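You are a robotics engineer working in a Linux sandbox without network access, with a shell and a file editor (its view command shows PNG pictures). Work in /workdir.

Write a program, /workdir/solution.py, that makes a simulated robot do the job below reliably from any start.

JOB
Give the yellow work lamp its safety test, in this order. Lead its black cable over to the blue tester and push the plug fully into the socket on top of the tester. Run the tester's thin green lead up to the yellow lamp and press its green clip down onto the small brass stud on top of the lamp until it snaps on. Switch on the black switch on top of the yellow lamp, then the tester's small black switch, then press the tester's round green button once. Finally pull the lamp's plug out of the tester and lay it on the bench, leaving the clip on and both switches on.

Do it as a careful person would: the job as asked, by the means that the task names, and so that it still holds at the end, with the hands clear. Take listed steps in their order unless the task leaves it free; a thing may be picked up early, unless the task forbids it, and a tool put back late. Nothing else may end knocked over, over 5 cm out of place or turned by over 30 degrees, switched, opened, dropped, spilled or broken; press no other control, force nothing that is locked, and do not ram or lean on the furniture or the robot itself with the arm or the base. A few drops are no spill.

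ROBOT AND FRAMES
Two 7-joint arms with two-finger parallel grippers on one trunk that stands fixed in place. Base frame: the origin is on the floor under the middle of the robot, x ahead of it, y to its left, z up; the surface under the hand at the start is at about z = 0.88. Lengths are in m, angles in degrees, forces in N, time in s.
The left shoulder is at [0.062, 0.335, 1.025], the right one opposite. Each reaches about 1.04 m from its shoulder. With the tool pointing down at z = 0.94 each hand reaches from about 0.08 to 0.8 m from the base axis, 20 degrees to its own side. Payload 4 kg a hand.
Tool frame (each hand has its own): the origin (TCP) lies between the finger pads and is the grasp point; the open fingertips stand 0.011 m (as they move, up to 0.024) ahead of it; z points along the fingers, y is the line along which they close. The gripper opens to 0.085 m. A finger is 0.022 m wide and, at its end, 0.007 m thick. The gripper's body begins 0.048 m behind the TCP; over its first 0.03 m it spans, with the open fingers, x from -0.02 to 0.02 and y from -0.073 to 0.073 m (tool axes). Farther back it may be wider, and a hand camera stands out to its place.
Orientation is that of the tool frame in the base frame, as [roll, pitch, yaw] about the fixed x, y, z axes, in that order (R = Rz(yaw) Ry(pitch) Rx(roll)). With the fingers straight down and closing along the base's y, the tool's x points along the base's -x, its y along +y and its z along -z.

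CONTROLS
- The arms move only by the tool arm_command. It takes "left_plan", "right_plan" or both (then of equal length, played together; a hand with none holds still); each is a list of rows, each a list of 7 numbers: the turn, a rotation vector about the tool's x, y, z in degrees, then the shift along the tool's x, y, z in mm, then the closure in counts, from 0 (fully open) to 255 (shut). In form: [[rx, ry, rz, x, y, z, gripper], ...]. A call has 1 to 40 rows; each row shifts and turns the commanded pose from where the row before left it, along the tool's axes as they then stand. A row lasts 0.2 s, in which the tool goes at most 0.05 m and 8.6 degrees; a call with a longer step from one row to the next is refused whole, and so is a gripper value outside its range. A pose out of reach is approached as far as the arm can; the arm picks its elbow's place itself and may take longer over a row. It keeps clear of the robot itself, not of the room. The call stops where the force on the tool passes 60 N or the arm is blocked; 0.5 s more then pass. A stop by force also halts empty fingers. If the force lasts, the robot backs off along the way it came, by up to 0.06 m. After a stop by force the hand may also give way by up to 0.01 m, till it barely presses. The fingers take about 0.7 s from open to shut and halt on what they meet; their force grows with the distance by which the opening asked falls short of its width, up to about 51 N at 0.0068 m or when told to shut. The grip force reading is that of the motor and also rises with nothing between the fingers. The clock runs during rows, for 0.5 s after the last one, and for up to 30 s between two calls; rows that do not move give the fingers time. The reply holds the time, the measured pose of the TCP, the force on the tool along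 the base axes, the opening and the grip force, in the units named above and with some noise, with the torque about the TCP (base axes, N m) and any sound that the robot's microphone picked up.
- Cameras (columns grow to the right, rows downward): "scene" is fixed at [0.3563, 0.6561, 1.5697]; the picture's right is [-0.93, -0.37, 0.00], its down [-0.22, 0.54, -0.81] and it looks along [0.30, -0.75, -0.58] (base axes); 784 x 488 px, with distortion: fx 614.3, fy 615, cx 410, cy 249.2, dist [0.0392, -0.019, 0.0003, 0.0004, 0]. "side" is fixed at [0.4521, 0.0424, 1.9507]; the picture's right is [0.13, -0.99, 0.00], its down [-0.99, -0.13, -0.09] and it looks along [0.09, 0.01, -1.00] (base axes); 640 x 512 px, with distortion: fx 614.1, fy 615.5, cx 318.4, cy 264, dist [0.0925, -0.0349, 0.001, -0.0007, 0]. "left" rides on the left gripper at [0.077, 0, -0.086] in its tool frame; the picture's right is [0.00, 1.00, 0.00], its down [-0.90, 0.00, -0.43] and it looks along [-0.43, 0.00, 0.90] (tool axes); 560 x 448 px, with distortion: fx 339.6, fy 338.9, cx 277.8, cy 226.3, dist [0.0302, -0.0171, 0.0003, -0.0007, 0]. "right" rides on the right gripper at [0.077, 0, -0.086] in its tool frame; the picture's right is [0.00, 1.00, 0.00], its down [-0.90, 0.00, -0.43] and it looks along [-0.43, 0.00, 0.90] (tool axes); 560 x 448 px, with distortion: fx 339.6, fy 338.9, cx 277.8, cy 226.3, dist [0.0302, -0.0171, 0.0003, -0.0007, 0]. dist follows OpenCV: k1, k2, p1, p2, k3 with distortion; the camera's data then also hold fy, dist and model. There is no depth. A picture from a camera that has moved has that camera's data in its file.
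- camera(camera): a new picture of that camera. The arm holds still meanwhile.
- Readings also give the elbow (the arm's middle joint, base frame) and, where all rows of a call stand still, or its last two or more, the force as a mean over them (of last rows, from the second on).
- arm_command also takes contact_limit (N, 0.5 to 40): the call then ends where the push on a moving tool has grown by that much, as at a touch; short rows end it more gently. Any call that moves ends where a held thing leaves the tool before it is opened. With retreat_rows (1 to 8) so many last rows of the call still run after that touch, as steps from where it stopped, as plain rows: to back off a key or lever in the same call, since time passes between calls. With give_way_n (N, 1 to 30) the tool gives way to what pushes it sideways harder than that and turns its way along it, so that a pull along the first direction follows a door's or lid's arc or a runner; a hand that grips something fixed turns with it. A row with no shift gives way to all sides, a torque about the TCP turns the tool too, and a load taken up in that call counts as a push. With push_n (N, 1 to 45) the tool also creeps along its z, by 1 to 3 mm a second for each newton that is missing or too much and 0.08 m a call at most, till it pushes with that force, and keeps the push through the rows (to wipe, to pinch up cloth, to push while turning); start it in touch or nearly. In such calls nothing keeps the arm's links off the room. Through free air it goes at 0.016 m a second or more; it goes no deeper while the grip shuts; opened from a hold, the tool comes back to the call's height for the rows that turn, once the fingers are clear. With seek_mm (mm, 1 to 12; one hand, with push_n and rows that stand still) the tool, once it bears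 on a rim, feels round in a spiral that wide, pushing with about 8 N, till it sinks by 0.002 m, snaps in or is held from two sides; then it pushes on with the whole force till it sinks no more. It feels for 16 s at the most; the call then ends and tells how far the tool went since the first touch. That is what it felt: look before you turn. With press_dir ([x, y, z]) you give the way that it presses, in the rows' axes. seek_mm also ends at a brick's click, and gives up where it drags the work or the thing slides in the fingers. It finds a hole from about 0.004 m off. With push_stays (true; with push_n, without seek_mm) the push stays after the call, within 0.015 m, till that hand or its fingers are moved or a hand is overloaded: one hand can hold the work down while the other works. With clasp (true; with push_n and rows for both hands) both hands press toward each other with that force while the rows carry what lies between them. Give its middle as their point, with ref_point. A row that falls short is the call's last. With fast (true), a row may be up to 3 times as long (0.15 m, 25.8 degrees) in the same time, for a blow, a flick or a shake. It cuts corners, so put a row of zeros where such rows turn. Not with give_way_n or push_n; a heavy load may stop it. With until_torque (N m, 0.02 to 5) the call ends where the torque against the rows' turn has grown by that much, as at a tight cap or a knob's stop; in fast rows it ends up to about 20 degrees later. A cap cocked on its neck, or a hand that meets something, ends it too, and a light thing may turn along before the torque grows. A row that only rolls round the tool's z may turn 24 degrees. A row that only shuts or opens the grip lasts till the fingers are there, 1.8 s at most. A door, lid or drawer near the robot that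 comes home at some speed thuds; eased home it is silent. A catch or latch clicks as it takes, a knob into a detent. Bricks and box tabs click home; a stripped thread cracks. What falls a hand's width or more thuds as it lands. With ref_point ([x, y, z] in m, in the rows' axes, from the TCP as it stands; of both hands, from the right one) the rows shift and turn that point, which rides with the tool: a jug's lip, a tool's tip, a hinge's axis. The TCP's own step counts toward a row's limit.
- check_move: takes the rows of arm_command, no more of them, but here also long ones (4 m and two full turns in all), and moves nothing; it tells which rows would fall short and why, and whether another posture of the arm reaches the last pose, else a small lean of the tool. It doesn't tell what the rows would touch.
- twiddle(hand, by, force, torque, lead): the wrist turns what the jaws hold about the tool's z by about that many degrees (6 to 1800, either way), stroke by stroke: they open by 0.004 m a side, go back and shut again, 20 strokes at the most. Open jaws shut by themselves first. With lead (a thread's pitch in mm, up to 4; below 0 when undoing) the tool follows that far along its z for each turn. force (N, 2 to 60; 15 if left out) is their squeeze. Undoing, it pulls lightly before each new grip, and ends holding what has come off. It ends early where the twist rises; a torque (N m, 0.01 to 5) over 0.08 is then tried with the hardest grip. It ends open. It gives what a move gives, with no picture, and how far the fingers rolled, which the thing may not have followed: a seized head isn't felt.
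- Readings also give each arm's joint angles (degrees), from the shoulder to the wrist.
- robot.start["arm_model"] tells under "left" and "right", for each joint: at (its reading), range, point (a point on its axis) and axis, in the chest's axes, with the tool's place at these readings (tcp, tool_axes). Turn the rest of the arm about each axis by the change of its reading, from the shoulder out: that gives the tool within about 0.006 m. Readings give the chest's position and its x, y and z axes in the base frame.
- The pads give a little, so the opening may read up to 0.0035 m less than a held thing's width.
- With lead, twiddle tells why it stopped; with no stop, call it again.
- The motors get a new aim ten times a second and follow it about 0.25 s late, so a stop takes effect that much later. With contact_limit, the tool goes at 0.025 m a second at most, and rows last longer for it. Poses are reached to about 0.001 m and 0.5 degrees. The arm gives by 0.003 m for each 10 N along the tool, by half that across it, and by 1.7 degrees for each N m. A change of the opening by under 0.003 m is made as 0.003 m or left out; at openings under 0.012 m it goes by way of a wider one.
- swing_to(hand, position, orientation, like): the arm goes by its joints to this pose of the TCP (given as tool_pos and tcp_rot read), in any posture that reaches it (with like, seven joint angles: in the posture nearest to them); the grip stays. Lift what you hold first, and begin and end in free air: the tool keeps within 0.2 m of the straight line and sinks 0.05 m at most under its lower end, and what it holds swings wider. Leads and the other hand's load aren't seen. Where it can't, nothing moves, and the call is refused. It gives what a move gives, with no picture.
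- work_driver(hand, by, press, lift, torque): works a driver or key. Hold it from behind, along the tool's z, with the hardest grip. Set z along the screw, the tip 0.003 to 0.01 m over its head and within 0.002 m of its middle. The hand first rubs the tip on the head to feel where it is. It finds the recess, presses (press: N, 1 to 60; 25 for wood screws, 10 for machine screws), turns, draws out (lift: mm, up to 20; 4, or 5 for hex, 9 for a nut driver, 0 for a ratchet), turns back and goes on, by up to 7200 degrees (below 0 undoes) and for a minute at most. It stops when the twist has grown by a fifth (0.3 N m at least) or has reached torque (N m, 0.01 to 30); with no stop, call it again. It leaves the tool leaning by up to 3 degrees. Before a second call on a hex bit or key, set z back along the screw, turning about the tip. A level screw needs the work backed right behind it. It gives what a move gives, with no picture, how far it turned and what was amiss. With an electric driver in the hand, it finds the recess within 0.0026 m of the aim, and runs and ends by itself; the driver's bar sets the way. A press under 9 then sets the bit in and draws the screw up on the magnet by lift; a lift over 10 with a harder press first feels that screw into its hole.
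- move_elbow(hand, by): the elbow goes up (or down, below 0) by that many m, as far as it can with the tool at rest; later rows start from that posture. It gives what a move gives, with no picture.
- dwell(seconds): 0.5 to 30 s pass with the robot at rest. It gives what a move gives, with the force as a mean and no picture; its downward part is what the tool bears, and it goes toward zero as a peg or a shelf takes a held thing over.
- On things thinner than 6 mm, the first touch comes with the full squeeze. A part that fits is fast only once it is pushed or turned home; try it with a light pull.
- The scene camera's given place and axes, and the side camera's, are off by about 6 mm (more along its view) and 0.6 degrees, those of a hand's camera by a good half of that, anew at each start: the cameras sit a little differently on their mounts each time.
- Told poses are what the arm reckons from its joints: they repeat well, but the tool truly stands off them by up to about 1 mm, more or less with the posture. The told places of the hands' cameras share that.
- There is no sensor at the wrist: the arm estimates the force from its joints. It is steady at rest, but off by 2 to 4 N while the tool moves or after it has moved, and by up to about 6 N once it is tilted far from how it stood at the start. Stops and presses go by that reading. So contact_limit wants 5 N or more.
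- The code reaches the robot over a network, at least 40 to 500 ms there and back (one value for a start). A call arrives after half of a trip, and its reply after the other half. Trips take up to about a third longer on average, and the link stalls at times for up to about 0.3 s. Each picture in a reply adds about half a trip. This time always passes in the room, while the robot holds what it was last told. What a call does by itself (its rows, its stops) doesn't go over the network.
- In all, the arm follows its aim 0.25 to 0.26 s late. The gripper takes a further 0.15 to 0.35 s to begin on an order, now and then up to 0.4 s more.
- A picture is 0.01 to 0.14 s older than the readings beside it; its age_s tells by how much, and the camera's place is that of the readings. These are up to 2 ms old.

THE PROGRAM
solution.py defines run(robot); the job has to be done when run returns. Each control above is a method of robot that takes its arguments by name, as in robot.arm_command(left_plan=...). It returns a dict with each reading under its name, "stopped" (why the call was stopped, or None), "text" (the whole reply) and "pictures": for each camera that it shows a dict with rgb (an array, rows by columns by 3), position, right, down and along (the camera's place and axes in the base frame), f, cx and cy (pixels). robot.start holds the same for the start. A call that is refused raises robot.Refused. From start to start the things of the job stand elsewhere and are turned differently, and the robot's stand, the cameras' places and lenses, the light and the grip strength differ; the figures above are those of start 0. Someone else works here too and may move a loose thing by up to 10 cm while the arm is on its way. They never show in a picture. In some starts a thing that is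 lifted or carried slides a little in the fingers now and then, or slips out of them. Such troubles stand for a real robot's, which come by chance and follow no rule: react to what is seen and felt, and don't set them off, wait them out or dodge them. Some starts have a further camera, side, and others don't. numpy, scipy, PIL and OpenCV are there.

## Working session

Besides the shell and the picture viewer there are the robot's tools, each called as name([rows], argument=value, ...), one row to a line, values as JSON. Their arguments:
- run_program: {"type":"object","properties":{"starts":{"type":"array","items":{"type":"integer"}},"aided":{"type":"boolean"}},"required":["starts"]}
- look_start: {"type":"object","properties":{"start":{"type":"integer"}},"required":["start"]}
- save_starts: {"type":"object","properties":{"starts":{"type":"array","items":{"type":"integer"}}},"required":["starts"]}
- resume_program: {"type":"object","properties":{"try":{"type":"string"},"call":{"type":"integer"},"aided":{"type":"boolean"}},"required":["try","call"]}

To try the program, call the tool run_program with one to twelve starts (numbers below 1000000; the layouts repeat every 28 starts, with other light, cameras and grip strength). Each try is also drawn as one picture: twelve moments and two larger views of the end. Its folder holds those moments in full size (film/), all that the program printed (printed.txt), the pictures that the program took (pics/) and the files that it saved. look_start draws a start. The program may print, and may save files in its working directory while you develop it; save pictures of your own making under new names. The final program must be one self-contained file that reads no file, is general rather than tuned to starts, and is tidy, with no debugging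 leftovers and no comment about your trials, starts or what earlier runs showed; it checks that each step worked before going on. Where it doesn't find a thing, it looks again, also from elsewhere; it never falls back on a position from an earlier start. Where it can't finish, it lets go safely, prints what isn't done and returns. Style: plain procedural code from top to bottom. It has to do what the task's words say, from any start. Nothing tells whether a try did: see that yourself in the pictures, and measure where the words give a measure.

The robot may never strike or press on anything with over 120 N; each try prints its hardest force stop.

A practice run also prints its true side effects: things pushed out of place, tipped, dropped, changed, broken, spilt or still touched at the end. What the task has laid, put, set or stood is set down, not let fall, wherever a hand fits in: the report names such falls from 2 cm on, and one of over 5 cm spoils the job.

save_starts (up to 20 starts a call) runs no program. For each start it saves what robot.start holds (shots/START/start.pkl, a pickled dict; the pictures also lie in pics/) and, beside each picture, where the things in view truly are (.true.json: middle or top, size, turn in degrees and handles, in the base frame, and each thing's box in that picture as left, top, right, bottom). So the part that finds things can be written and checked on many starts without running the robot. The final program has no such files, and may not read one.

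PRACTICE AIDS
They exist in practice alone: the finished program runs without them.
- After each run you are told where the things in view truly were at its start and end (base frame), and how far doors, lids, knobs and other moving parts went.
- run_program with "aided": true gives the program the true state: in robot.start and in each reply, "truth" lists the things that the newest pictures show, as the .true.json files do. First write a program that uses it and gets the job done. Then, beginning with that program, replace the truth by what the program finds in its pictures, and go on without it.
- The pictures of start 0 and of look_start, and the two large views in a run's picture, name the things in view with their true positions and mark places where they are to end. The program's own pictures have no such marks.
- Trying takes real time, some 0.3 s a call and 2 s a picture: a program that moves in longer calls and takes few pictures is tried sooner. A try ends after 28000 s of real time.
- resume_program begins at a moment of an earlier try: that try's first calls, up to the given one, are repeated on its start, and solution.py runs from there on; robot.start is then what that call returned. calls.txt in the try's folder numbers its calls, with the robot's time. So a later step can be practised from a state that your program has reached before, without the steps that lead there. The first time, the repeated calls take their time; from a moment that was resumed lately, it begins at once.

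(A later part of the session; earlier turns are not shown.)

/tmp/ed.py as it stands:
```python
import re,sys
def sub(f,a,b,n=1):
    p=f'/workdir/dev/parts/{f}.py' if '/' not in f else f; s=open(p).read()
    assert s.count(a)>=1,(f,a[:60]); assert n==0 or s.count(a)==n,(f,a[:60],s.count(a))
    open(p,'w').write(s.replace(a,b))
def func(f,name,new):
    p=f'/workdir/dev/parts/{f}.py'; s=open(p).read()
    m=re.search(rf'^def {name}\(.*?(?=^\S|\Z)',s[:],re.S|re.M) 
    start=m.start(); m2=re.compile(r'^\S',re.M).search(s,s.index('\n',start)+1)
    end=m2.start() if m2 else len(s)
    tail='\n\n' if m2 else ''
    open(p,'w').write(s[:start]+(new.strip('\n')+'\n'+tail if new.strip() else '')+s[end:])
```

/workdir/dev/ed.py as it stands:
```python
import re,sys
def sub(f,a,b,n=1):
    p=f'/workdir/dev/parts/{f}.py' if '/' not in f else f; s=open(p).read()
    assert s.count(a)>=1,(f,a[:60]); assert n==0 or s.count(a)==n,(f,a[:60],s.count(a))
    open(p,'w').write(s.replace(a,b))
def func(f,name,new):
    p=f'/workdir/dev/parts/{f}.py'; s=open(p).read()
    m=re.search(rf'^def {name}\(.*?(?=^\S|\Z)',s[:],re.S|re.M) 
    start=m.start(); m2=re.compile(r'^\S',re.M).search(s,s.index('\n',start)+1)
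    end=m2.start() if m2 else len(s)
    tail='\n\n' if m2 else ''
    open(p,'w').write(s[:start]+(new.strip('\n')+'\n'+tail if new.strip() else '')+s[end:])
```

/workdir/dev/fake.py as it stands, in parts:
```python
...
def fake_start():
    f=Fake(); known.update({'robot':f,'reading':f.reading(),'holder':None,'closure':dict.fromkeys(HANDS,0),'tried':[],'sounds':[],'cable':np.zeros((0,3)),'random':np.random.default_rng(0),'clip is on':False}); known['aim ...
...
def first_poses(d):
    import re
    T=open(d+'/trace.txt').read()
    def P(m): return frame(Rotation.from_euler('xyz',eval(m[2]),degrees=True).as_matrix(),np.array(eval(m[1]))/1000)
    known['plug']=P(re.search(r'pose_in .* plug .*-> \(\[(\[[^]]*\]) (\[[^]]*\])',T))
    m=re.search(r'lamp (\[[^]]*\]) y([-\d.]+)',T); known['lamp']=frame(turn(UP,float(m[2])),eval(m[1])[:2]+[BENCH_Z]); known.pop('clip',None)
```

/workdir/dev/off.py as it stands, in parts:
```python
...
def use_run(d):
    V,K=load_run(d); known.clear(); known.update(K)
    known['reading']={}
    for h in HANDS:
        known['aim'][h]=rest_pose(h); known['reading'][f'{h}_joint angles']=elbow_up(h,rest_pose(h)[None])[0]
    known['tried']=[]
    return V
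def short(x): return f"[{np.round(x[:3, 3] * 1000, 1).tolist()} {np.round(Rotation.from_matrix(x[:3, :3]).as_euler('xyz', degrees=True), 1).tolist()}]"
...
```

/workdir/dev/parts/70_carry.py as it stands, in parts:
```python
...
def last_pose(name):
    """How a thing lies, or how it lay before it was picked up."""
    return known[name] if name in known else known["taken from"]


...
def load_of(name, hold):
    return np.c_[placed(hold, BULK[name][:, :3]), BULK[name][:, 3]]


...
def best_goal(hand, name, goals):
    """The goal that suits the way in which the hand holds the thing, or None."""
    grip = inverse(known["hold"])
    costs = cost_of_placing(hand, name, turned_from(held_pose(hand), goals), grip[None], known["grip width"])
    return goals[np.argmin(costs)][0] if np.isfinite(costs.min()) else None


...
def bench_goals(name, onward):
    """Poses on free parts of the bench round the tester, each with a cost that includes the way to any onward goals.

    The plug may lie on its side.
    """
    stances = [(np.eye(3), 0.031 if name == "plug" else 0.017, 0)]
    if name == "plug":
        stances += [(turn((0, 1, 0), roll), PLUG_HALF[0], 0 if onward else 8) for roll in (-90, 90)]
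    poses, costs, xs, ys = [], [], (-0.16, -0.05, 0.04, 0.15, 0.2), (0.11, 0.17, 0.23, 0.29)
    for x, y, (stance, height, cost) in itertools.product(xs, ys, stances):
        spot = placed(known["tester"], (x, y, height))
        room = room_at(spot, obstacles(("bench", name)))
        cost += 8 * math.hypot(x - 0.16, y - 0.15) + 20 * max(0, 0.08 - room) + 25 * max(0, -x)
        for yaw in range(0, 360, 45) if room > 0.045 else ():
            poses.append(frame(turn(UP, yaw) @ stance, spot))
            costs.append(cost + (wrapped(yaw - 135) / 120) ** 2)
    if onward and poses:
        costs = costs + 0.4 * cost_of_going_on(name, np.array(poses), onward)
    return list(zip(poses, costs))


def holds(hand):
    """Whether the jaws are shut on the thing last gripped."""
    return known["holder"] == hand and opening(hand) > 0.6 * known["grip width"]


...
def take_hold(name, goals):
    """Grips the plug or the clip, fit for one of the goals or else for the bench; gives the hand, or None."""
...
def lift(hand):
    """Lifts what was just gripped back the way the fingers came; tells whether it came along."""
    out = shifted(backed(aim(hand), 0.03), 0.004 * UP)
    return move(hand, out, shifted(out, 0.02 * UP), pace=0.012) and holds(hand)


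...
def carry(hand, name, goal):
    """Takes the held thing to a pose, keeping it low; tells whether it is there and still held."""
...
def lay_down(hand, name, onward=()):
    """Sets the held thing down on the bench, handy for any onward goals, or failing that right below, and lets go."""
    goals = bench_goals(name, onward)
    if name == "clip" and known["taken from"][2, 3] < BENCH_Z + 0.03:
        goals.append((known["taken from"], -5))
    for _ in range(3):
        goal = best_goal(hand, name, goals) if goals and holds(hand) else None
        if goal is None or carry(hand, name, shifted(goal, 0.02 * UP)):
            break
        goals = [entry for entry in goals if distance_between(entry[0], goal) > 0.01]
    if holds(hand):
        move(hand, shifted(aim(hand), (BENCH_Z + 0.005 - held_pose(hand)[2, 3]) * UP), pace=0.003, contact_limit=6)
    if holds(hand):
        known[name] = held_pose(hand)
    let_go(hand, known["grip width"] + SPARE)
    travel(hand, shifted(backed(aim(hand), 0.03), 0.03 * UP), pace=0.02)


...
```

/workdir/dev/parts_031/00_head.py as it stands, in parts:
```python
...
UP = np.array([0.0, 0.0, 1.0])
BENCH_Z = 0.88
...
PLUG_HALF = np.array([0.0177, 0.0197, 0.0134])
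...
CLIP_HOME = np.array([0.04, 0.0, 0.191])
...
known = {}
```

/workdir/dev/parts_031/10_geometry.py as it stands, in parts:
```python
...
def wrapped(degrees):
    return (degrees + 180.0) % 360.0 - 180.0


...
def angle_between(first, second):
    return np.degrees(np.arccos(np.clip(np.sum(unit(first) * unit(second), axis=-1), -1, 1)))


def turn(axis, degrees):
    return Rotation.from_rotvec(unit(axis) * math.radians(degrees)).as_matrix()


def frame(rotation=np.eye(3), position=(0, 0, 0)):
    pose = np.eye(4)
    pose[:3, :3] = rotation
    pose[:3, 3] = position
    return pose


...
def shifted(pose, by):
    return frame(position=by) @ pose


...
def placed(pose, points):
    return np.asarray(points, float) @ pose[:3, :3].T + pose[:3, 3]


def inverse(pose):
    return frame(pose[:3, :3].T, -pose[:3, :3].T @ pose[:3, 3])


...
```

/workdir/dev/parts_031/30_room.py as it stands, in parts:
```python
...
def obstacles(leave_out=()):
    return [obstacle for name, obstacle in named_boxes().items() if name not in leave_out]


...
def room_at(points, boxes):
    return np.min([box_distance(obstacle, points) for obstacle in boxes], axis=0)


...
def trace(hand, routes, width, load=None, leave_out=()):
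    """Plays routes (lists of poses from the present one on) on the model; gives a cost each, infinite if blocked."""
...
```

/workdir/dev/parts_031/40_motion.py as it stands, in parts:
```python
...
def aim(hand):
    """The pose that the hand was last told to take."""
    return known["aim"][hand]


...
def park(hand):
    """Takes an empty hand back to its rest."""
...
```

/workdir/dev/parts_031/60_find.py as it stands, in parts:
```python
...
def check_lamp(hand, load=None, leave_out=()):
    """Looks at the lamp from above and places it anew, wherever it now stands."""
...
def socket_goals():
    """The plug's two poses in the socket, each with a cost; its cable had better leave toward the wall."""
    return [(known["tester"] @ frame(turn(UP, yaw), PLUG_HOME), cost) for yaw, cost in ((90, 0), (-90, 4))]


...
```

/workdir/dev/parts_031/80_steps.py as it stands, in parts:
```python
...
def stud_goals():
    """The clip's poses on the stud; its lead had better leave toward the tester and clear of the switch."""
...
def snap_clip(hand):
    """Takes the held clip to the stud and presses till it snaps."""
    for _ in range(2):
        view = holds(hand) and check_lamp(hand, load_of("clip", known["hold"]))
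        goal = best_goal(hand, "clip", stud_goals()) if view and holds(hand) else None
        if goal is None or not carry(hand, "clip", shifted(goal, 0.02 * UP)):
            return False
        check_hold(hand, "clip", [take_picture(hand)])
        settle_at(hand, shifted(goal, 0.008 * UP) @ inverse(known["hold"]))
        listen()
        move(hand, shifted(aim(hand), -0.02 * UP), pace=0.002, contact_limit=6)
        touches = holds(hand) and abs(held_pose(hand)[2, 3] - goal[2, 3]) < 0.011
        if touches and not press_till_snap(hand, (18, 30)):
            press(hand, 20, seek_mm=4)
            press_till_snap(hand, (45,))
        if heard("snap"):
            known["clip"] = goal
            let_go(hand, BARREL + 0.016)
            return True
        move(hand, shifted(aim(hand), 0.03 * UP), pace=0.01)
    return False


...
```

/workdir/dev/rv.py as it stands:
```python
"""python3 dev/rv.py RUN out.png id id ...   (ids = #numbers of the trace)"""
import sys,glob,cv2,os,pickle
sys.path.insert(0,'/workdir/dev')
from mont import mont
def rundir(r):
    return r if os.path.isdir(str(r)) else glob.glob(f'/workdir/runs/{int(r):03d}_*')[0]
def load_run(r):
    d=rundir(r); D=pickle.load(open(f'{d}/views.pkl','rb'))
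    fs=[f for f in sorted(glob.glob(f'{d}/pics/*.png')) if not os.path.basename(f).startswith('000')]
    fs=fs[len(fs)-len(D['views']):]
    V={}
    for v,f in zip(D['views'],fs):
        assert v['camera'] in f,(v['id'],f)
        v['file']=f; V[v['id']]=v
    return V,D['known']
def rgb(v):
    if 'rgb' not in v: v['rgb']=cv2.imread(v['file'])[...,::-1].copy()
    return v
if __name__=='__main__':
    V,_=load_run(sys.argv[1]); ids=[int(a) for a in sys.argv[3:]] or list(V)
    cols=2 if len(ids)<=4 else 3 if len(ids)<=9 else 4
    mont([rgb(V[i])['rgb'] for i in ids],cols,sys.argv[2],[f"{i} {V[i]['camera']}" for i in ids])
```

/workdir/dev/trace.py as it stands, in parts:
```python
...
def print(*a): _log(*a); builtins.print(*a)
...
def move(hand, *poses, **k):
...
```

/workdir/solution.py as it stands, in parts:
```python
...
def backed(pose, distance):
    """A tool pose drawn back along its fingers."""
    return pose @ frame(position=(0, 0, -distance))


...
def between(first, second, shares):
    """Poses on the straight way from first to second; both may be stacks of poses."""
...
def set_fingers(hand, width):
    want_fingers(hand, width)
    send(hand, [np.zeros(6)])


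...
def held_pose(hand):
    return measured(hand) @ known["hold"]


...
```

```bash
cd /workdir; cat > /tmp/e2.py <<'EOF'
exec(open('/workdir/dev/ed.py').read())
sub('70_carry', '''    The plug may lie on its side.
    """
    stances = [(np.eye(3), 0.031 if name == "plug" else 0.017, 0)]
    if name == "plug":
        stances += [(turn((0, 1, 0), roll), PLUG_HALF[0], 0 if onward else 8) for roll in (-90, 90)]
''', '''    The plug may stand on its pins or lie on its side; the clip stands or lies as it did.
    """
    if name == "plug":
        stances = [(turn((0, 1, 0), roll), PLUG_HALF[0], 0 if onward else 8) for roll in (-90, 90)]
        stances.append((np.eye(3), 0.031, 0))
    else:
        stances = [(last_pose(name)[:3, :3], 0.012 + 0.005 * abs(last_pose(name)[2, 2]), 0)]
''')
sub('70_carry', '''costs.append(cost + (wrapped(yaw - 135) / 120) ** 2)''', '''costs.append(cost + (name == "plug") * (wrapped(yaw - 135) / 120) ** 2)''')
sub('70_carry', '''    if name == "clip" and known["taken from"][2, 3] < BENCH_Z + 0.03:
        goals.append((known["taken from"], -5))
''', '')
sub('80_steps', '''        view = holds(hand) and check_lamp(hand, load_of("clip", known["hold"]))
''', '''        suits = holds(hand) and best_goal(hand, "clip", stud_goals()) is not None
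        view = suits and check_lamp(hand, load_of("clip", known["hold"]))
''')
EOF
python3 /tmp/e2.py
cat > dev/k2.py <<'EOF'
"""lying clips on the kinematic stand-in: python3 dev/k2.py N RUN ..."""
import warnings; warnings.simplefilter('ignore')
exec(open('/workdir/dev/off.py').read()); exec(open('/workdir/dev/fake.py').read())
import time
def take_picture(h): return None
def check_hold(*a): pass
def solve(say):
    for it in range(4):
        hand=take_hold('clip',stud_goals())
        if not hand: say(' no hold'); return 0
        say(' hold',hand,known['grip width'],'lean %.0f'%angle_between(inverse(known['hold'])[:3,2],-UP),'tool',short(aim(hand)))
        lift(hand); goal=best_goal(hand,'clip',stud_goals())
        if goal is not None:
            ok=carry(hand,'clip',shifted(goal,0.02*UP)); say(' stud',ok,short(aim(hand)))
            if ok: return it+1
        lay_down(hand,'clip',stud_goals()); say(' laid',short(known['clip'])); f.block=0; park(hand)
    return 0
rng=np.random.default_rng(int(os.environ.get('SEED',0)))
for a in sys.argv[2:]:
    d='/workdir/runs/'+a
    for n in range(int(sys.argv[1])):
        use_run(d); f=fake_start(); first_poses(d); known['plug']=socket_goals()[0][0]
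        import re; c0=np.array(eval(re.search(r'clip (\[[^]]*\]) y',open(d+'/trace.txt').read())[1]))
        while True:
            p=c0+rng.uniform(0,1)*(placed(known['lamp'],CLIP_HOME)-c0)*(rng.uniform()<0.5)+rng.normal(0,0.04,3); p[2]=BENCH_Z+0.0113
            pose=frame(turn(UP,rng.uniform(0,360))@turn((0,1,0),rng.uniform(90,98))@turn(UP,rng.choice([0,180])+rng.normal(0,25)),p)
            if room_at(placed(pose,[(0,0,z) for z in (-0.008,0.008)]),obstacles(('bench',))).min()>0.011: break
        known['clip']=pose; log=[]; r=solve(lambda *x: log.append(' '.join(map(str,x))))
        print(a,r,short(pose),'room %.3f'%room_at(p,obstacles(('bench',))), '' if r==1 and not os.environ.get('V') else '\n'+'\n'.join(log),flush=True)
EOF
V=1 python3 dev/k2.py 2 031_start70 031_start59 031_start61 031_start62
```

```text
031_start70 1 [[551.7, 78.8, 891.3] [-94.6, -76.4, 54.5]] room 0.100 
 hold right 0.0222 lean 50 tool [[537.8, 90.5, 907.5] [-180.0, 41.1, 140.0]]
 stud True [[679.8, 174.0, 1108.8] [180.0, -50.0, 76.5]]
031_start70 1 [[603.5, 127.9, 891.3] [98.2, 56.1, -134.4]] room 0.043 
 hold left 0.0222 lean 50 tool [[591.6, 142.8, 906.3] [-180.0, 44.6, 128.8]]
 stud True [[681.8, 206.4, 1108.8] [180.0, -50.0, -83.6]]
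031_start59 2 [[489.7, 242.0, 891.3] [126.9, 78.9, 156.7]] room 0.061 
 hold right 0.0222 lean 120 tool [[488.0, 241.1, 908.9] [180.0, -23.3, 30.2]]
 laid [[699.4, 33.4, 901.4] [126.9, 78.9, -158.3]]
 hold left 0.0222 lean 50 tool [[704.4, 52.4, 915.8] [180.0, 46.7, 75.2]]
 stud True [[578.5, 328.6, 1108.8] [180.0, -50.0, -58.9]]
031_start59 1 [[485.3, 65.5, 891.3] [111.4, -72.3, -128.4]] room 0.040 
 hold right 0.0222 lean 50 tool [[466.6, 71.5, 905.7] [180.0, 46.4, 162.1]]
 stud True [[586.0, 298.0, 1108.8] [180.0, -50.0, 86.5]]
031_start61 1 [[512.8, 144.7, 891.3] [92.9, 57.0, -25.6]] room 0.140 
 hold left 0.0222 lean 50 tool [[504.2, 128.6, 907.3] [180.0, 41.6, -118.1]]
 stud True [[396.3, 318.5, 1108.8] [180.0, -50.0, -63.0]]
031_start61 1 [[447.9, 182.7, 891.3] [95.6, 44.3, 77.6]] room 0.070 
 hold left 0.0222 lean 60 tool [[463.4, 178.2, 907.5] [180.0, 34.0, -16.3]]
 stud True [[399.5, 320.5, 1106.0] [180.0, -60.0, -75.6]]
031_start62 1 [[607.4, 122.0, 891.3] [-123.9, 78.7, 67.2]] room 0.094 
 hold left 0.0222 lean 50 tool [[588.2, 118.4, 905.7] [-180.0, 46.3, -169.4]]
 stud True [[447.4, 330.1, 1108.8] [-180.0, -50.0, 59.4]]
031_start62 1 [[595.2, 143.2, 891.3] [-102.1, -50.0, -106.8]] room 0.115 
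 hold left 0.0222 lean 90 tool [[602.4, 139.7, 905.3] [180.0, 7.7, -26.1]]
 stud True [[450.8, 330.2, 1097.0] [-109.4, -90.0, 0.0]]
```

```bash
cd /workdir; cat dev/build.sh; cat dev/trace.py | head -80; cat > dev/x_drop.py <<'EOF'


_lift = lift
def lift(hand):
    ok = _lift(hand)
    if ok and known["held"] == "clip" and not known.get("_dropped"):
        known["_dropped"] = True
        rng = np.random.default_rng(int(abs(known["lamp"][0, 3]) * 1e6))
        if rng.uniform() < 0.6:
            goal = best_goal(hand, "clip", stud_goals())
            way = between(held_pose(hand), shifted(goal, 0.03 * UP), [rng.uniform(0.2, 0.7)])[0]
            carry(hand, "clip", way)
        move(hand, aim(hand) @ frame(turn((0, 1, 0), rng.choice([-15, 15]))), pace=0.02)
        set_fingers(hand, 0.05)
        move(hand, backed(aim(hand), 0.02))
        set_fingers(hand, 0)
        return False
    return ok
EOF
dev/build.sh dev/x_drop.py dev/trace.py; python3 -c "import ast;ast.parse(open('solution.py').read())"; (SEED=1 timeout 550 python3 dev/k2.py 5 031_start64 031_start65 031_start66 031_start68 031_start69 031_start73 031_start74 031_start91 > /tmp/k2.txt 2>&1; cat /tmp/k2.txt)
```

```text
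#!/bin/bash
cd /workdir
cat dev/parts/*.py "$@" > solution.py
python3 -m py_compile solution.py && wc -l solution.py


# ---- development tracing
import warnings; warnings.simplefilter("ignore")
import pickle, time as _time, builtins, traceback
_LINES = []
def _log(*a): _LINES.append(" ".join(map(str, a)))
def print(*a): _log(*a); builtins.print(*a)
LOG = {"views": [], "depth": 0}
def _short(x):
    if isinstance(x, np.ndarray) and x.shape == (4, 4):
        return f"[{np.round(x[:3, 3] * 1000, 1).tolist()} {np.round(Rotation.from_matrix(x[:3, :3]).as_euler('xyz', degrees=True), 1).tolist()}]"
    if isinstance(x, np.ndarray): return str(np.round(x, 3).tolist()) if x.size < 7 else f"arr{x.shape}"
    if isinstance(x, dict): return f"v{x.get('id')}" if 'rgb' in x else 'dict'
    if isinstance(x, (list, tuple)): return "(" + ",".join(_short(y) for y in x[:3]) + (f"..{len(x)})" if len(x) > 3 else ")")
    if isinstance(x, float): return f"{x:.3f}"
    return 'fn' if callable(x) else str(x)
def _say(*a): _log(f"{known['reading']['time_s']:6.1f}", "  " * LOG["depth"], *a)
def _wrap(name, enter=True):
    f = globals()[name]
    def g(*a, **k):
        if enter: _say(name, *[_short(x) for x in a]); LOG["depth"] += 1
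        t = _time.process_time()
        try: r = f(*a, **k)
        finally:
            if enter: LOG["depth"] -= 1
        if not (name == 'fit' and LOG.get('quiet')):
            _say(name, *([] if enter else [_short(x) for x in a if not (isinstance(x, tuple) and len(x) in (3, 6))][:3]), "->", _short(r), *([f"cpu {_time.process_time() - t:.1f}"] if _time.process_time() - t > 0.5 else []))
        return r
    globals()[name] = g
_pose_in = pose_in
def pose_in(*a):
    LOG['quiet'] = True
    try: return _pose_in(*a)
    finally: LOG['quiet'] = False
for _n in "spread_cable bring_in_low check_hold swing_elbow_in close_on still_set pull_plug map_cable survey find_tester find_lamp find_loose check_lamp take_hold lay_down insert_plug push_plug_home snap_clip turn_lever lead_round_lamp switch_on run_test press_on_plug put_away unplug".split(): _wrap(_n)
for _n in "best_find fit pose_in likely_places plan_carry best_goal switch_is_on socket_is_filled clip_is_on stud_evidence cable_near travel".split(): _wrap(_n, False)
_move = move
def move(hand, *poses, **k):
    q = joints(hand)[None]; a = arm_chain(hand, q)[0][0]
    if len(poses) == 3 and 'contact_limit' not in k:
        for p in poses:
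            for g in between(a, p, np.arange(1, 16) / 15): q = step_joints(hand, q, g[None], 3)
            a = p
    r = _move(hand, *poses, **k)
    if len(poses) == 3 and 'contact_limit' not in k:
        e = np.linalg.norm(arm_chain(hand, q)[1][0, 3] - arm_chain(hand, joints(hand)[None])[1][0, 3])
        if e > 0.03: _say('ELBOW OFF', round(e, 3), 'predicted', np.round(q[0]).astype(int).tolist())
    return r
_display = display
def display(hand):
    d = _display(hand); _say('display', round(float(d @ LOG.get('d', d)), 2)); LOG['d'] = d; return d
class _Spy:
    def __init__(self, robot): self.r = robot; self.Refused = robot.Refused; self.start = robot.start; self.n = 0
    def __getattr__(self, name):
        def call(**k):
            self.n += 1
            r = getattr(self.r, name)(**k)
            if name == 'camera':
                LOG['truth'] = r.get('truth', []); return r
            hs = [h for h in HANDS if h + '_plan' in k or k.get('hand') == h] or ['left']; h = hs[0]
            extra = [l[:60] for l in r['text'].split('\n') if l and not l.startswith(('left_', 'right_', 'left joints', 'right joints', 'chest', 'time_s', 'stops so'))]
            _log(f"{r['time_s']:6.1f}", "  " * LOG["depth"], f"#{self.n}", name[:5], ''.join(x[0].upper() for x in hs), len(k.get(h + '_plan', [])), {a: b for a, b in k.items() if a in ('push_n', 'seek_mm', 'contact_limit')} or '',
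                  np.round(np.array(r[h + '_tool_pos']) * 1000, 1).tolist(), r[h + '_tcp_rot'], 'q', np.round(r[h + '_joint angles']).astype(int).tolist(), 'F', r[h + '_wrist_force'], 'w', r[h + '_width'], extra or '')
            return r
        return call
_take_picture = take_picture
def take_picture(camera):
    v = _take_picture(camera); v['id'] = known['robot'].n; v['truth'] = LOG.get('truth'); LOG['views'].append(v)
    ts = [f"{t['name'].split()[-1]} {t['centre']} y{t.get('yaw')} t{t.get('tilt')}" for t in v['truth'] or [] if t['name'] in ('yellow task lamp plug', 'green earth clip', 'yellow task lamp')]
    _say(f"#{v['id']} pic", camera, *(ts if LOG['depth'] != 1 or 'tester' in known else []))
    return v
_run = run
def run(robot):
    try: _run(_Spy(robot))
    finally:
        open('trace.txt', 'w').write("\n".join(_LINES) + "\n")
        keep = lambda v: {k: x for k, x in v.items() if k not in ('black', 'yellow', 'green', 'blue', 'red', 'rgb')}
        pickle.dump({'views': [keep(v) for v in LOG['views']], 'known': {k: x for k, x in known.items() if k not in ('robot', 'survey', 'reading')}}, open('views.pkl', 'wb'))
2029 solution.py
031_start64 1 [[583.2, 67.9, 891.3] [126.2, 78.8, -81.9]] room 0.041 
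031_start64 1 [[591.9, 90.5, 891.3] [164.7, 86.2, -86.2]] room 0.063 
031_start64 1 [[573.8, 121.4, 891.3] [-124.4, -80.3, -120.9]] room 0.076 
031_start64 1 [[549.9, 155.2, 891.3] [-132.0, 79.5, 178.5]] room 0.045 
031_start64 1 [[530.7, 75.7, 891.3] [105.4, 70.4, -178.0]] room 0.052 
031_start65 1 [[552.2, 151.0, 891.3] [-107.2, -67.0, 2.1]] room 0.123 
031_start65 1 [[553.1, 218.5, 891.3] [99.3, 68.2, -25.9]] room 0.080 
031_start65 1 [[618.8, 135.3, 891.3] [-96.5, 72.7, -97.6]] room 0.107 
031_start65 1 [[604.1, 121.4, 891.3] [-102.1, 63.6, 50.7]] room 0.093 
031_start65 2 [[509.0, 21.4, 891.3] [93.5, 75.3, -134.3]] room 0.041 
 hold right 0.0222 lean 50 tool [[496.8, 34.7, 907.5] [180.0, 40.9, 132.4]]
 stud False [[483.6, 49.2, 954.2] [180.0, 40.9, 132.4]]
 laid [[849.7, 35.8, 902.8] [93.5, 75.3, -89.3]]
 hold left 0.0222 lean 40 tool [[828.6, 36.8, 917.5] [180.0, 50.9, 177.4]]
 stud True [[530.8, 342.1, 1111.8] [180.0, -40.0, 35.3]]
031_start66 1 [[520.3, 25.0, 891.3] [-94.8, -77.2, -8.7]] room 0.048 
031_start66 1 [[537.0, 81.3, 891.3] [95.3, -63.5, -130.2]] room 0.067 
031_start66 1 [[484.0, 54.4, 891.3] [179.3, -86.9, -56.4]] room 0.079 
031_start66 1 [[494.8, 79.3, 891.3] [-146.7, -80.5, 38.8]] room 0.062 
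031_start66 1 [[517.1, 74.3, 891.3] [105.5, -75.1, 81.0]] room 0.070 
031_start68 1 [[438.8, 173.5, 891.3] [90.5, 65.9, 4.4]] room 0.098 
031_start68 1 [[474.2, 286.7, 891.3] [96.7, 44.1, 19.7]] room 0.092 
031_start68 1 [[484.9, 143.1, 891.3] [-136.4, 79.3, -108.8]] room 0.067 
031_start68 1 [[460.4, 147.5, 891.3] [103.8, -84.7, -78.3]] room 0.072 
031_start68 1 [[458.3, 200.1, 891.3] [-90.7, 58.4, -42.3]] room 0.124 
031_start69 1 [[516.1, 159.1, 891.3] [123.0, 77.5, 4.2]] room 0.043 
031_start69 1 [[504.0, 93.0, 891.3] [93.3, -49.8, -178.8]] room 0.053 
031_start69 1 [[408.4, 144.8, 891.3] [-130.0, 88.1, 116.7]] room 0.125 
031_start69 1 [[500.0, 102.1, 891.3] [96.9, -68.3, 42.0]] room 0.057 
031_start69 1 [[437.5, 124.4, 891.3] [98.0, 67.3, 145.0]] room 0.098 
031_start73 3 [[495.1, 154.2, 891.3] [-103.7, 66.7, -133.1]] room 0.019 
 hold left 0.0345 lean 90 tool [[491.6, 145.3, 907.6] [-173.8, -29.9, 56.4]]
 laid [[750.4, -25.8, 901.2] [-103.7, 66.7, 136.9]]
 hold right 0.0222 lean 50 tool [[740.6, -42.4, 916.0] [180.0, 45.4, -120.5]]
 stud False [[729.8, -60.8, 961.1] [180.0, 45.4, -120.5]]
 laid [[750.4, -25.8, 901.2] [-103.7, 66.7, 46.9]]
 hold right 0.0222 lean 50 tool [[733.7, -16.0, 916.0] [180.0, 45.4, 149.5]]
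 stud True [[499.4, 219.2, 1108.8] [180.0, -50.0, 32.7]]
031_start73 1 [[450.1, 82.0, 891.3] [-98.3, -70.3, -101.3]] room 0.055 
031_start73 1 [[445.9, 164.7, 891.3] [139.5, -83.9, -166.5]] room 0.045 
031_start73 2 [[463.0, 168.6, 891.3] [90.0, -48.3, 84.1]] room 0.027 
 hold right 0.0222 lean 120 tool [[459.1, 169.0, 908.6] [180.0, -30.0, -5.9]]
 laid [[700.4, -25.6, 902.7] [90.0, -48.3, 174.1]]
 hold left 0.0222 lean 40 tool [[702.5, -4.8, 917.7] [180.0, 50.0, 84.1]]
 stud True [[518.0, 242.3, 1111.8] [-180.0, -40.0, -108.3]]
031_start73 1 [[444.3, 83.7, 891.3] [-134.7, 83.4, -36.6]] room 0.057 
031_start74 1 [[615.5, 120.6, 891.3] [151.7, -88.4, -32.5]] room 0.095 
031_start74 1 [[482.7, 161.5, 891.3] [108.6, 84.7, -56.6]] room 0.064 
031_start74 1 [[538.3, 97.9, 891.3] [-103.6, -68.4, 58.2]] room 0.073 
031_start74 1 [[556.5, 153.1, 891.3] [102.4, 64.3, 73.8]] room 0.073 
031_start74 2 [[571.6, 167.6, 891.3] [103.4, 70.9, -130.1]] room 0.058 
 hold left 0.0222 lean 100 tool [[568.9, 171.0, 907.5] [180.0, 5.7, -52.8]]
 laid [[689.4, 93.9, 901.2] [103.4, 70.9, -175.1]]
 hold left 0.0222 lean 50 tool [[691.9, 112.8, 916.3] [-180.0, -44.3, -97.8]]
 stud True [[575.9, 269.4, 1108.8] [-180.0, 50.0, -148.6]]
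031_start91 1 [[448.5, 173.3, 891.3] [-111.6, 72.1, -130.5]] room 0.065 
031_start91 2 [[550.2, 196.1, 891.3] [154.8, -84.3, -163.1]] room 0.022 
 hold right 0.0345 lean 90 tool [[547.4, 187.0, 907.6] [174.1, -29.9, 84.5]]
 laid [[750.2, -24.1, 901.5] [154.8, -84.3, 151.9]]
 hold left 0.0222 lean 50 tool [[738.8, -8.7, 916.4] [180.0, 45.1, 126.6]]
 stud True [[505.8, 263.9, 1108.8] [-180.0, -50.0, 72.4]]
031_start91 1 [[512.1, 154.6, 891.3] [139.8, -84.6, 151.4]] room 0.070 
031_start91 2 [[494.6, 132.4, 891.3] [121.5, 77.7, -68.9]] room 0.096 
 hold right 0.0222 lean 50 tool [[475.3, 135.7, 905.7] [180.0, 46.4, 170.2]]
 stud False [[453.9, 139.5, 950.4] [180.0, 46.4, 170.2]]
 laid [[750.3, -84.1, 901.6] [121.5, 77.7, -113.9]]
 hold left 0.0222 lean 50 tool [[739.1, -68.1, 916.0] [-180.0, 46.4, 125.2]]
 stud True [[502.6, 294.0, 1108.8] [180.0, -50.0, -60.6]]
031_start91 1 [[447.8, 93.0, 891.3] [-97.1, 79.2, -17.5]] room 0.066 
```

run_program(starts=[77,78,79,80,81,82,83,84,85,86,88,98], aided=true)

```text
start 77: the program ran to its end; ended at 383 s after 181 calls; force stops 0; side effects: none; picture: runs/032_start77/film.png
truly, at the start (base frame, m): yellow task lamp plug middle [0.813, -0.071, 0.902], turned 161.0 degrees; test outlet on top of the appliance tester middle [0.55, -0.195, 0.958], turned 90.0 degrees; yellow task lamp middle [0.409, 0.338, 0.967], turned 9.0 degrees; yellow task lamp switch middle [0.41, 0.333, 1.06], turned to -0.0 degrees (shut 0.0, open 60.0); appliance tester power switch middle [0.515, -0.035, 0.95], turned to -0.0 degrees (shut 0.0, open 60.0); appliance tester test button middle [0.52, -0.09, 0.944], slid to -0.0 (shut 0.0, open 0.004); voltage pen switch middle [0.367, -0.333, 0.908], turned to -0.0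 degrees (shut 0.0, open 60.0); voltage pen middle [0.357, -0.385, 0.891], turned 170.0 degrees; electrician bench second drawer middle [0.476, -0.312, 0.762], slid to 0.0 (shut 0.0, open 0.34); earth test lead middle [0.409, -0.034, 0.883]; heat gun lead middle [0.712, -0.528, 1.041]; green earth clip middle [0.47, 0.12, 0.897], turned -90.0 degrees; ceiling rose middle [0.71, 0.21, 1.467], turned -88.0 degrees; white flex offcut middle [0.332, 0.025, 0.883]; red task lamp switch middle [0.595, 0.43, 1.06], turned to -0.0 degrees (shut 0.0, open 60.0); hank of earth sleeving middle [0.717, 0.075, 1.461], turned -90.0 degrees
truly, at the end (base frame, m): yellow task lamp plug middle [0.716, -0.036, 0.902], turned 95.0 degrees; test outlet on top of the appliance tester middle [0.55, -0.195, 0.958], turned 90.0 degrees; yellow task lamp middle [0.415, 0.316, 0.967], turned -8.0 degrees; yellow task lamp switch middle [0.416, 0.321, 1.06], turned to 60.0 degrees (shut 0.0, open 60.0); appliance tester power switch middle [0.525, -0.035, 0.95], turned to 60.0 degrees (shut 0.0, open 60.0); appliance tester test button middle [0.52, -0.09, 0.944], slid to -0.0 (shut 0.0, open 0.004); green earth clip middle [0.455, 0.31, 1.071], turned -31.0 degrees; red task lamp switch middle [0.595, 0.43, 1.06], turned to -0.0 degrees (shut 0.0, open 60.0); heat gun dial middle [0.455, -0.6, 1.095], turned to 0.0 degrees (shut 0.0, open 120.0); red task lamp middle [0.6, 0.43, 0.967], turned -90.0 degrees; cross screwdriver middle [0.703, -0.25, 1.465], turned -92.0 degrees; voltage pen switch middle [0.367, -0.333, 0.908], turned to -0.0 degrees (shut 0.0, open 60.0); ceiling rose middle [0.71, 0.21, 1.467], turned -88.0 degrees; voltage pen middle [0.357, -0.385, 0.891], turned 170.0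 degrees; heat gun lead middle [0.712, -0.528, 1.041]; flat screwdriver middle [0.77, -0.25, 1.465], turned -92.0 degrees
truly, parts that move: yellow task lamp switch turns from 0 (shut) to 60 (open) degrees: -0 at the start, -0 to 60 on the way, 60 at the end; appliance tester power switch turns from 0 (shut) to 60 (open) degrees: -0 at the start, -0 to 60 on the way, 60 at the end; appliance tester test button slides from 0 (shut) to 4 (open) mm: -0 at the start, -0 to 3.6 on the way, -0 at the end; voltage pen switch turns from 0 (shut) to 60 (open) degrees: -0 at the start, -0 to -0 on the way, -0 at the end; electrician bench second drawer slides from 0 (shut) to 340 (open) mm: 0 at the start, 0 to 0 on the way, 0 at the end; red task lamp switch turns from 0 (shut) to 60 (open) degrees: -0 at the start, -0 to -0 on the way, -0 at the end; electrician bench first drawer slides from 0 (shut) to 340 (open) mm: 0 at the start, 0 to 0 on the way, 0 at the end; heat gun dial turns from 0 (shut) to 120 (open) degrees: 0 at the start, 0 to 0 on the way, 0 at the end
Done: find the tester and the lamp
Done: plug the lamp into the tester
Done: snap the clip onto the stud
Done: switch the lamp on
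Done: switch the tester on
Done: press the test button
Done: unplug the lamp and lay the plug on the bench
Done: see that the clip and both switches are still on

start 78: the program ran to its end; ended at 584 s after 282 calls; force stops 0; side effects: none; picture: runs/032_start78/film.png
truly, at the start (base frame, m): yellow task lamp plug middle [0.833, -0.133, 0.902], turned -99.0 degrees; test outlet on top of the appliance tester middle [0.6, -0.195, 0.958], turned 90.0 degrees; yellow task lamp middle [0.846, 0.197, 0.967], turned -6.0 degrees; yellow task lamp switch middle [0.846, 0.192, 1.06], turned to -0.0 degrees (shut 0.0, open 60.0); appliance tester power switch middle [0.565, -0.035, 0.95], turned to -0.0 degrees (shut 0.0, open 60.0); appliance tester test button middle [0.57, -0.09, 0.944], slid to -0.0 (shut 0.0, open 0.004); voltage pen switch middle [0.417, -0.333, 0.908], turned to -0.0 degrees (shut 0.0, open 60.0); voltage pen middle [0.407, -0.385, 0.891], turned 170.0 degrees; heat gun dial middle [0.505, -0.6, 1.095], turned to 0.0 degrees (shut 0.0, open 120.0); earth test lead middle [0.459, -0.034, 0.883]; electrician bench second drawer middle [0.526, -0.312, 0.762], slid to 0.0 (shut 0.0, open 0.34); white flex offcut middle [0.382, 0.025, 0.883]; green earth clip middle [0.52, 0.12, 0.897], turned -90.0 degrees; heat gun lead middle [0.762, -0.528, 1.041]
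truly, at the end (base frame, m): yellow task lamp plug middle [0.734, -0.028, 0.897], turned -69.0 degrees; test outlet on top of the appliance tester middle [0.6, -0.195, 0.958], turned 90.0 degrees; yellow task lamp middle [0.844, 0.195, 0.967], turned -7.0 degrees; yellow task lamp switch middle [0.844, 0.2, 1.06], turned to 60.0 degrees (shut 0.0, open 60.0); appliance tester power switch middle [0.575, -0.035, 0.95], turned to 60.0 degrees (shut 0.0, open 60.0); appliance tester test button middle [0.57, -0.09, 0.944], slid to -0.0 (shut 0.0, open 0.004); heat gun dial middle [0.505, -0.6, 1.095], turned to 0.0 degrees (shut 0.0, open 120.0); red task lamp switch middle [0.645, 0.43, 1.06], turned to -0.0 degrees (shut 0.0, open 60.0); voltage pen switch middle [0.417, -0.333, 0.908], turned to -0.0 degrees (shut 0.0, open 60.0); voltage pen middle [0.407, -0.385, 0.891], turned 170.0 degrees; red task lamp middle [0.65, 0.43, 0.967], turned -90.0 degrees; box of cable clips middle [0.747, -0.442, 1.472], turned -92.0 degrees; ceiling rose middle [0.76, 0.41, 1.467], turned -89.0 degrees; ceiling rose middle [0.76, 0.31, 1.467], turned -89.0 degrees; cross screwdriver middle [0.753, -0.25, 1.465], turned -92.0 degrees; ceiling rose middle [0.76, 0.21, 1.467], turned -88.0 degrees
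truly, parts that move: yellow task lamp switch turns from 0 (shut) to 60 (open) degrees: -0 at the start, -0 to 60 on the way, 60 at the end; appliance tester power switch turns from 0 (shut) to 60 (open) degrees: -0 at the start, -0 to 60 on the way, 60 at the end; appliance tester test button slides from 0 (shut) to 4 (open) mm: -0 at the start, -0 to 3.7 on the way, -0 at the end; voltage pen switch turns from 0 (shut) to 60 (open) degrees: -0 at the start, -0 to -0 on the way, -0 at the end; heat gun dial turns from 0 (shut) to 120 (open) degrees: 0 at the start, 0 to 0 on the way, 0 at the end; electrician bench second drawer slides from 0 (shut) to 340 (open) mm: 0 at the start, 0 to 0 on the way, 0 at the end; red task lamp switch turns from 0 (shut) to 60 (open) degrees: -0 at the start, -0 to -0 on the way, -0 at the end; electrician bench first drawer slides from 0 (shut) to 340 (open) mm: 0 at the start, 0 to 0 on the way, 0 at the end
Done: find the tester and the lamp
Done: plug the lamp into the tester
Done: snap the clip onto the stud
Done: switch the lamp on
Done: switch the tester on
Done: press the test button
Done: unplug the lamp and lay the plug on the bench
Not done: see that the clip and both switches are still on

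start 79: the program ran to its end; ended at 361 s after 171 calls; force stops 0; side effects: none; picture: runs/032_start79/film.png
truly, at the start (base frame, m): yellow task lamp plug middle [0.782, -0.098, 0.902], turned -144.0 degrees; test outlet on top of the appliance tester middle [0.6, -0.195, 0.958], turned 90.0 degrees; yellow task lamp middle [0.477, 0.39, 0.967], turned 109.0 degrees; yellow task lamp switch middle [0.482, 0.392, 1.06], turned to -0.0 degrees (shut 0.0, open 60.0); appliance tester power switch middle [0.565, -0.035, 0.95], turned to -0.0 degrees (shut 0.0, open 60.0); appliance tester test button middle [0.57, -0.09, 0.944], slid to -0.0 (shut 0.0, open 0.004); voltage pen switch middle [0.417, -0.333, 0.908], turned to -0.0 degrees (shut 0.0, open 60.0); voltage pen middle [0.407, -0.385, 0.891], turned 170.0 degrees; earth test lead middle [0.459, -0.034, 0.883]; electrician bench second drawer middle [0.526, -0.312, 0.762], slid to 0.0 (shut 0.0, open 0.34); white flex offcut middle [0.382, 0.025, 0.883]; green earth clip middle [0.52, 0.12, 0.897], turned -90.0 degrees; yellow task lamp lead middle [0.523, 0.129, 0.89]; heat gun lead middle [0.762, -0.528, 1.041]
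truly, at the end (base frame, m): yellow task lamp plug middle [0.762, -0.025, 0.901], turned -94.0 degrees; test outlet on top of the appliance tester middle [0.6, -0.195, 0.958], turned 90.0 degrees; yellow task lamp middle [0.477, 0.39, 0.967], turned 109.0 degrees; yellow task lamp switch middle [0.472, 0.388, 1.06], turned to 59.9 degrees (shut 0.0, open 60.0); appliance tester power switch middle [0.575, -0.035, 0.95], turned to 60.0 degrees (shut 0.0, open 60.0); appliance tester test button middle [0.57, -0.09, 0.944], slid to -0.0 (shut 0.0, open 0.004); green earth clip middle [0.464, 0.427, 1.071], turned -51.0 degrees; heat gun dial middle [0.505, -0.6, 1.095], turned to 0.0 degrees (shut 0.0, open 120.0); red task lamp switch middle [0.645, 0.43, 1.06], turned to -0.0 degrees (shut 0.0, open 60.0); voltage pen switch middle [0.417, -0.333, 0.908], turned to -0.0 degrees (shut 0.0, open 60.0); voltage pen middle [0.407, -0.385, 0.891], turned 170.0 degrees; red task lamp middle [0.65, 0.43, 0.967], turned -90.0 degrees; ceiling rose middle [0.76, 0.31, 1.467], turned -89.0 degrees; ceiling rose middle [0.76, 0.41, 1.467], turned -89.0 degrees; cross screwdriver middle [0.753, -0.25, 1.465], turned -92.0 degrees; earth test lead middle [0.445, 0.168, 0.916]
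truly, parts that move: yellow task lamp switch turns from 0 (shut) to 60 (open) degrees: -0 at the start, -0 to 59.9 on the way, 59.9 at the end; appliance tester power switch turns from 0 (shut) to 60 (open) degrees: -0 at the start, -0 to 60 on the way, 60 at the end; appliance tester test button slides from 0 (shut) to 4 (open) mm: -0 at the start, -0 to 2.5 on the way, -0 at the end; voltage pen switch turns from 0 (shut) to 60 (open) degrees: -0 at the start, -0 to -0 on the way, -0 at the end; electrician bench second drawer slides from 0 (shut) to 340 (open) mm: 0 at the start, 0 to 0 on the way, 0 at the end; red task lamp switch turns from 0 (shut) to 60 (open) degrees: -0 at the start, -0 to -0 on the way, -0 at the end; electrician bench first drawer slides from 0 (shut) to 340 (open) mm: 0 at the start, 0 to 0 on the way, 0 at the end; heat gun dial turns from 0 (shut) to 120 (open) degrees: 0 at the start, 0 to 0 on the way, 0 at the end
Done: find the tester and the lamp
Done: plug the lamp into the tester
Done: snap the clip onto the stud
Done: switch the lamp on
Done: switch the tester on
Done: press the test button
Done: unplug the lamp and lay the plug on the bench
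Done: see that the clip and both switches are still on

start 80: the program ran to its end; ended at 307 s after 134 calls; force stops 0; side effects: none; picture: runs/032_start80/film.png
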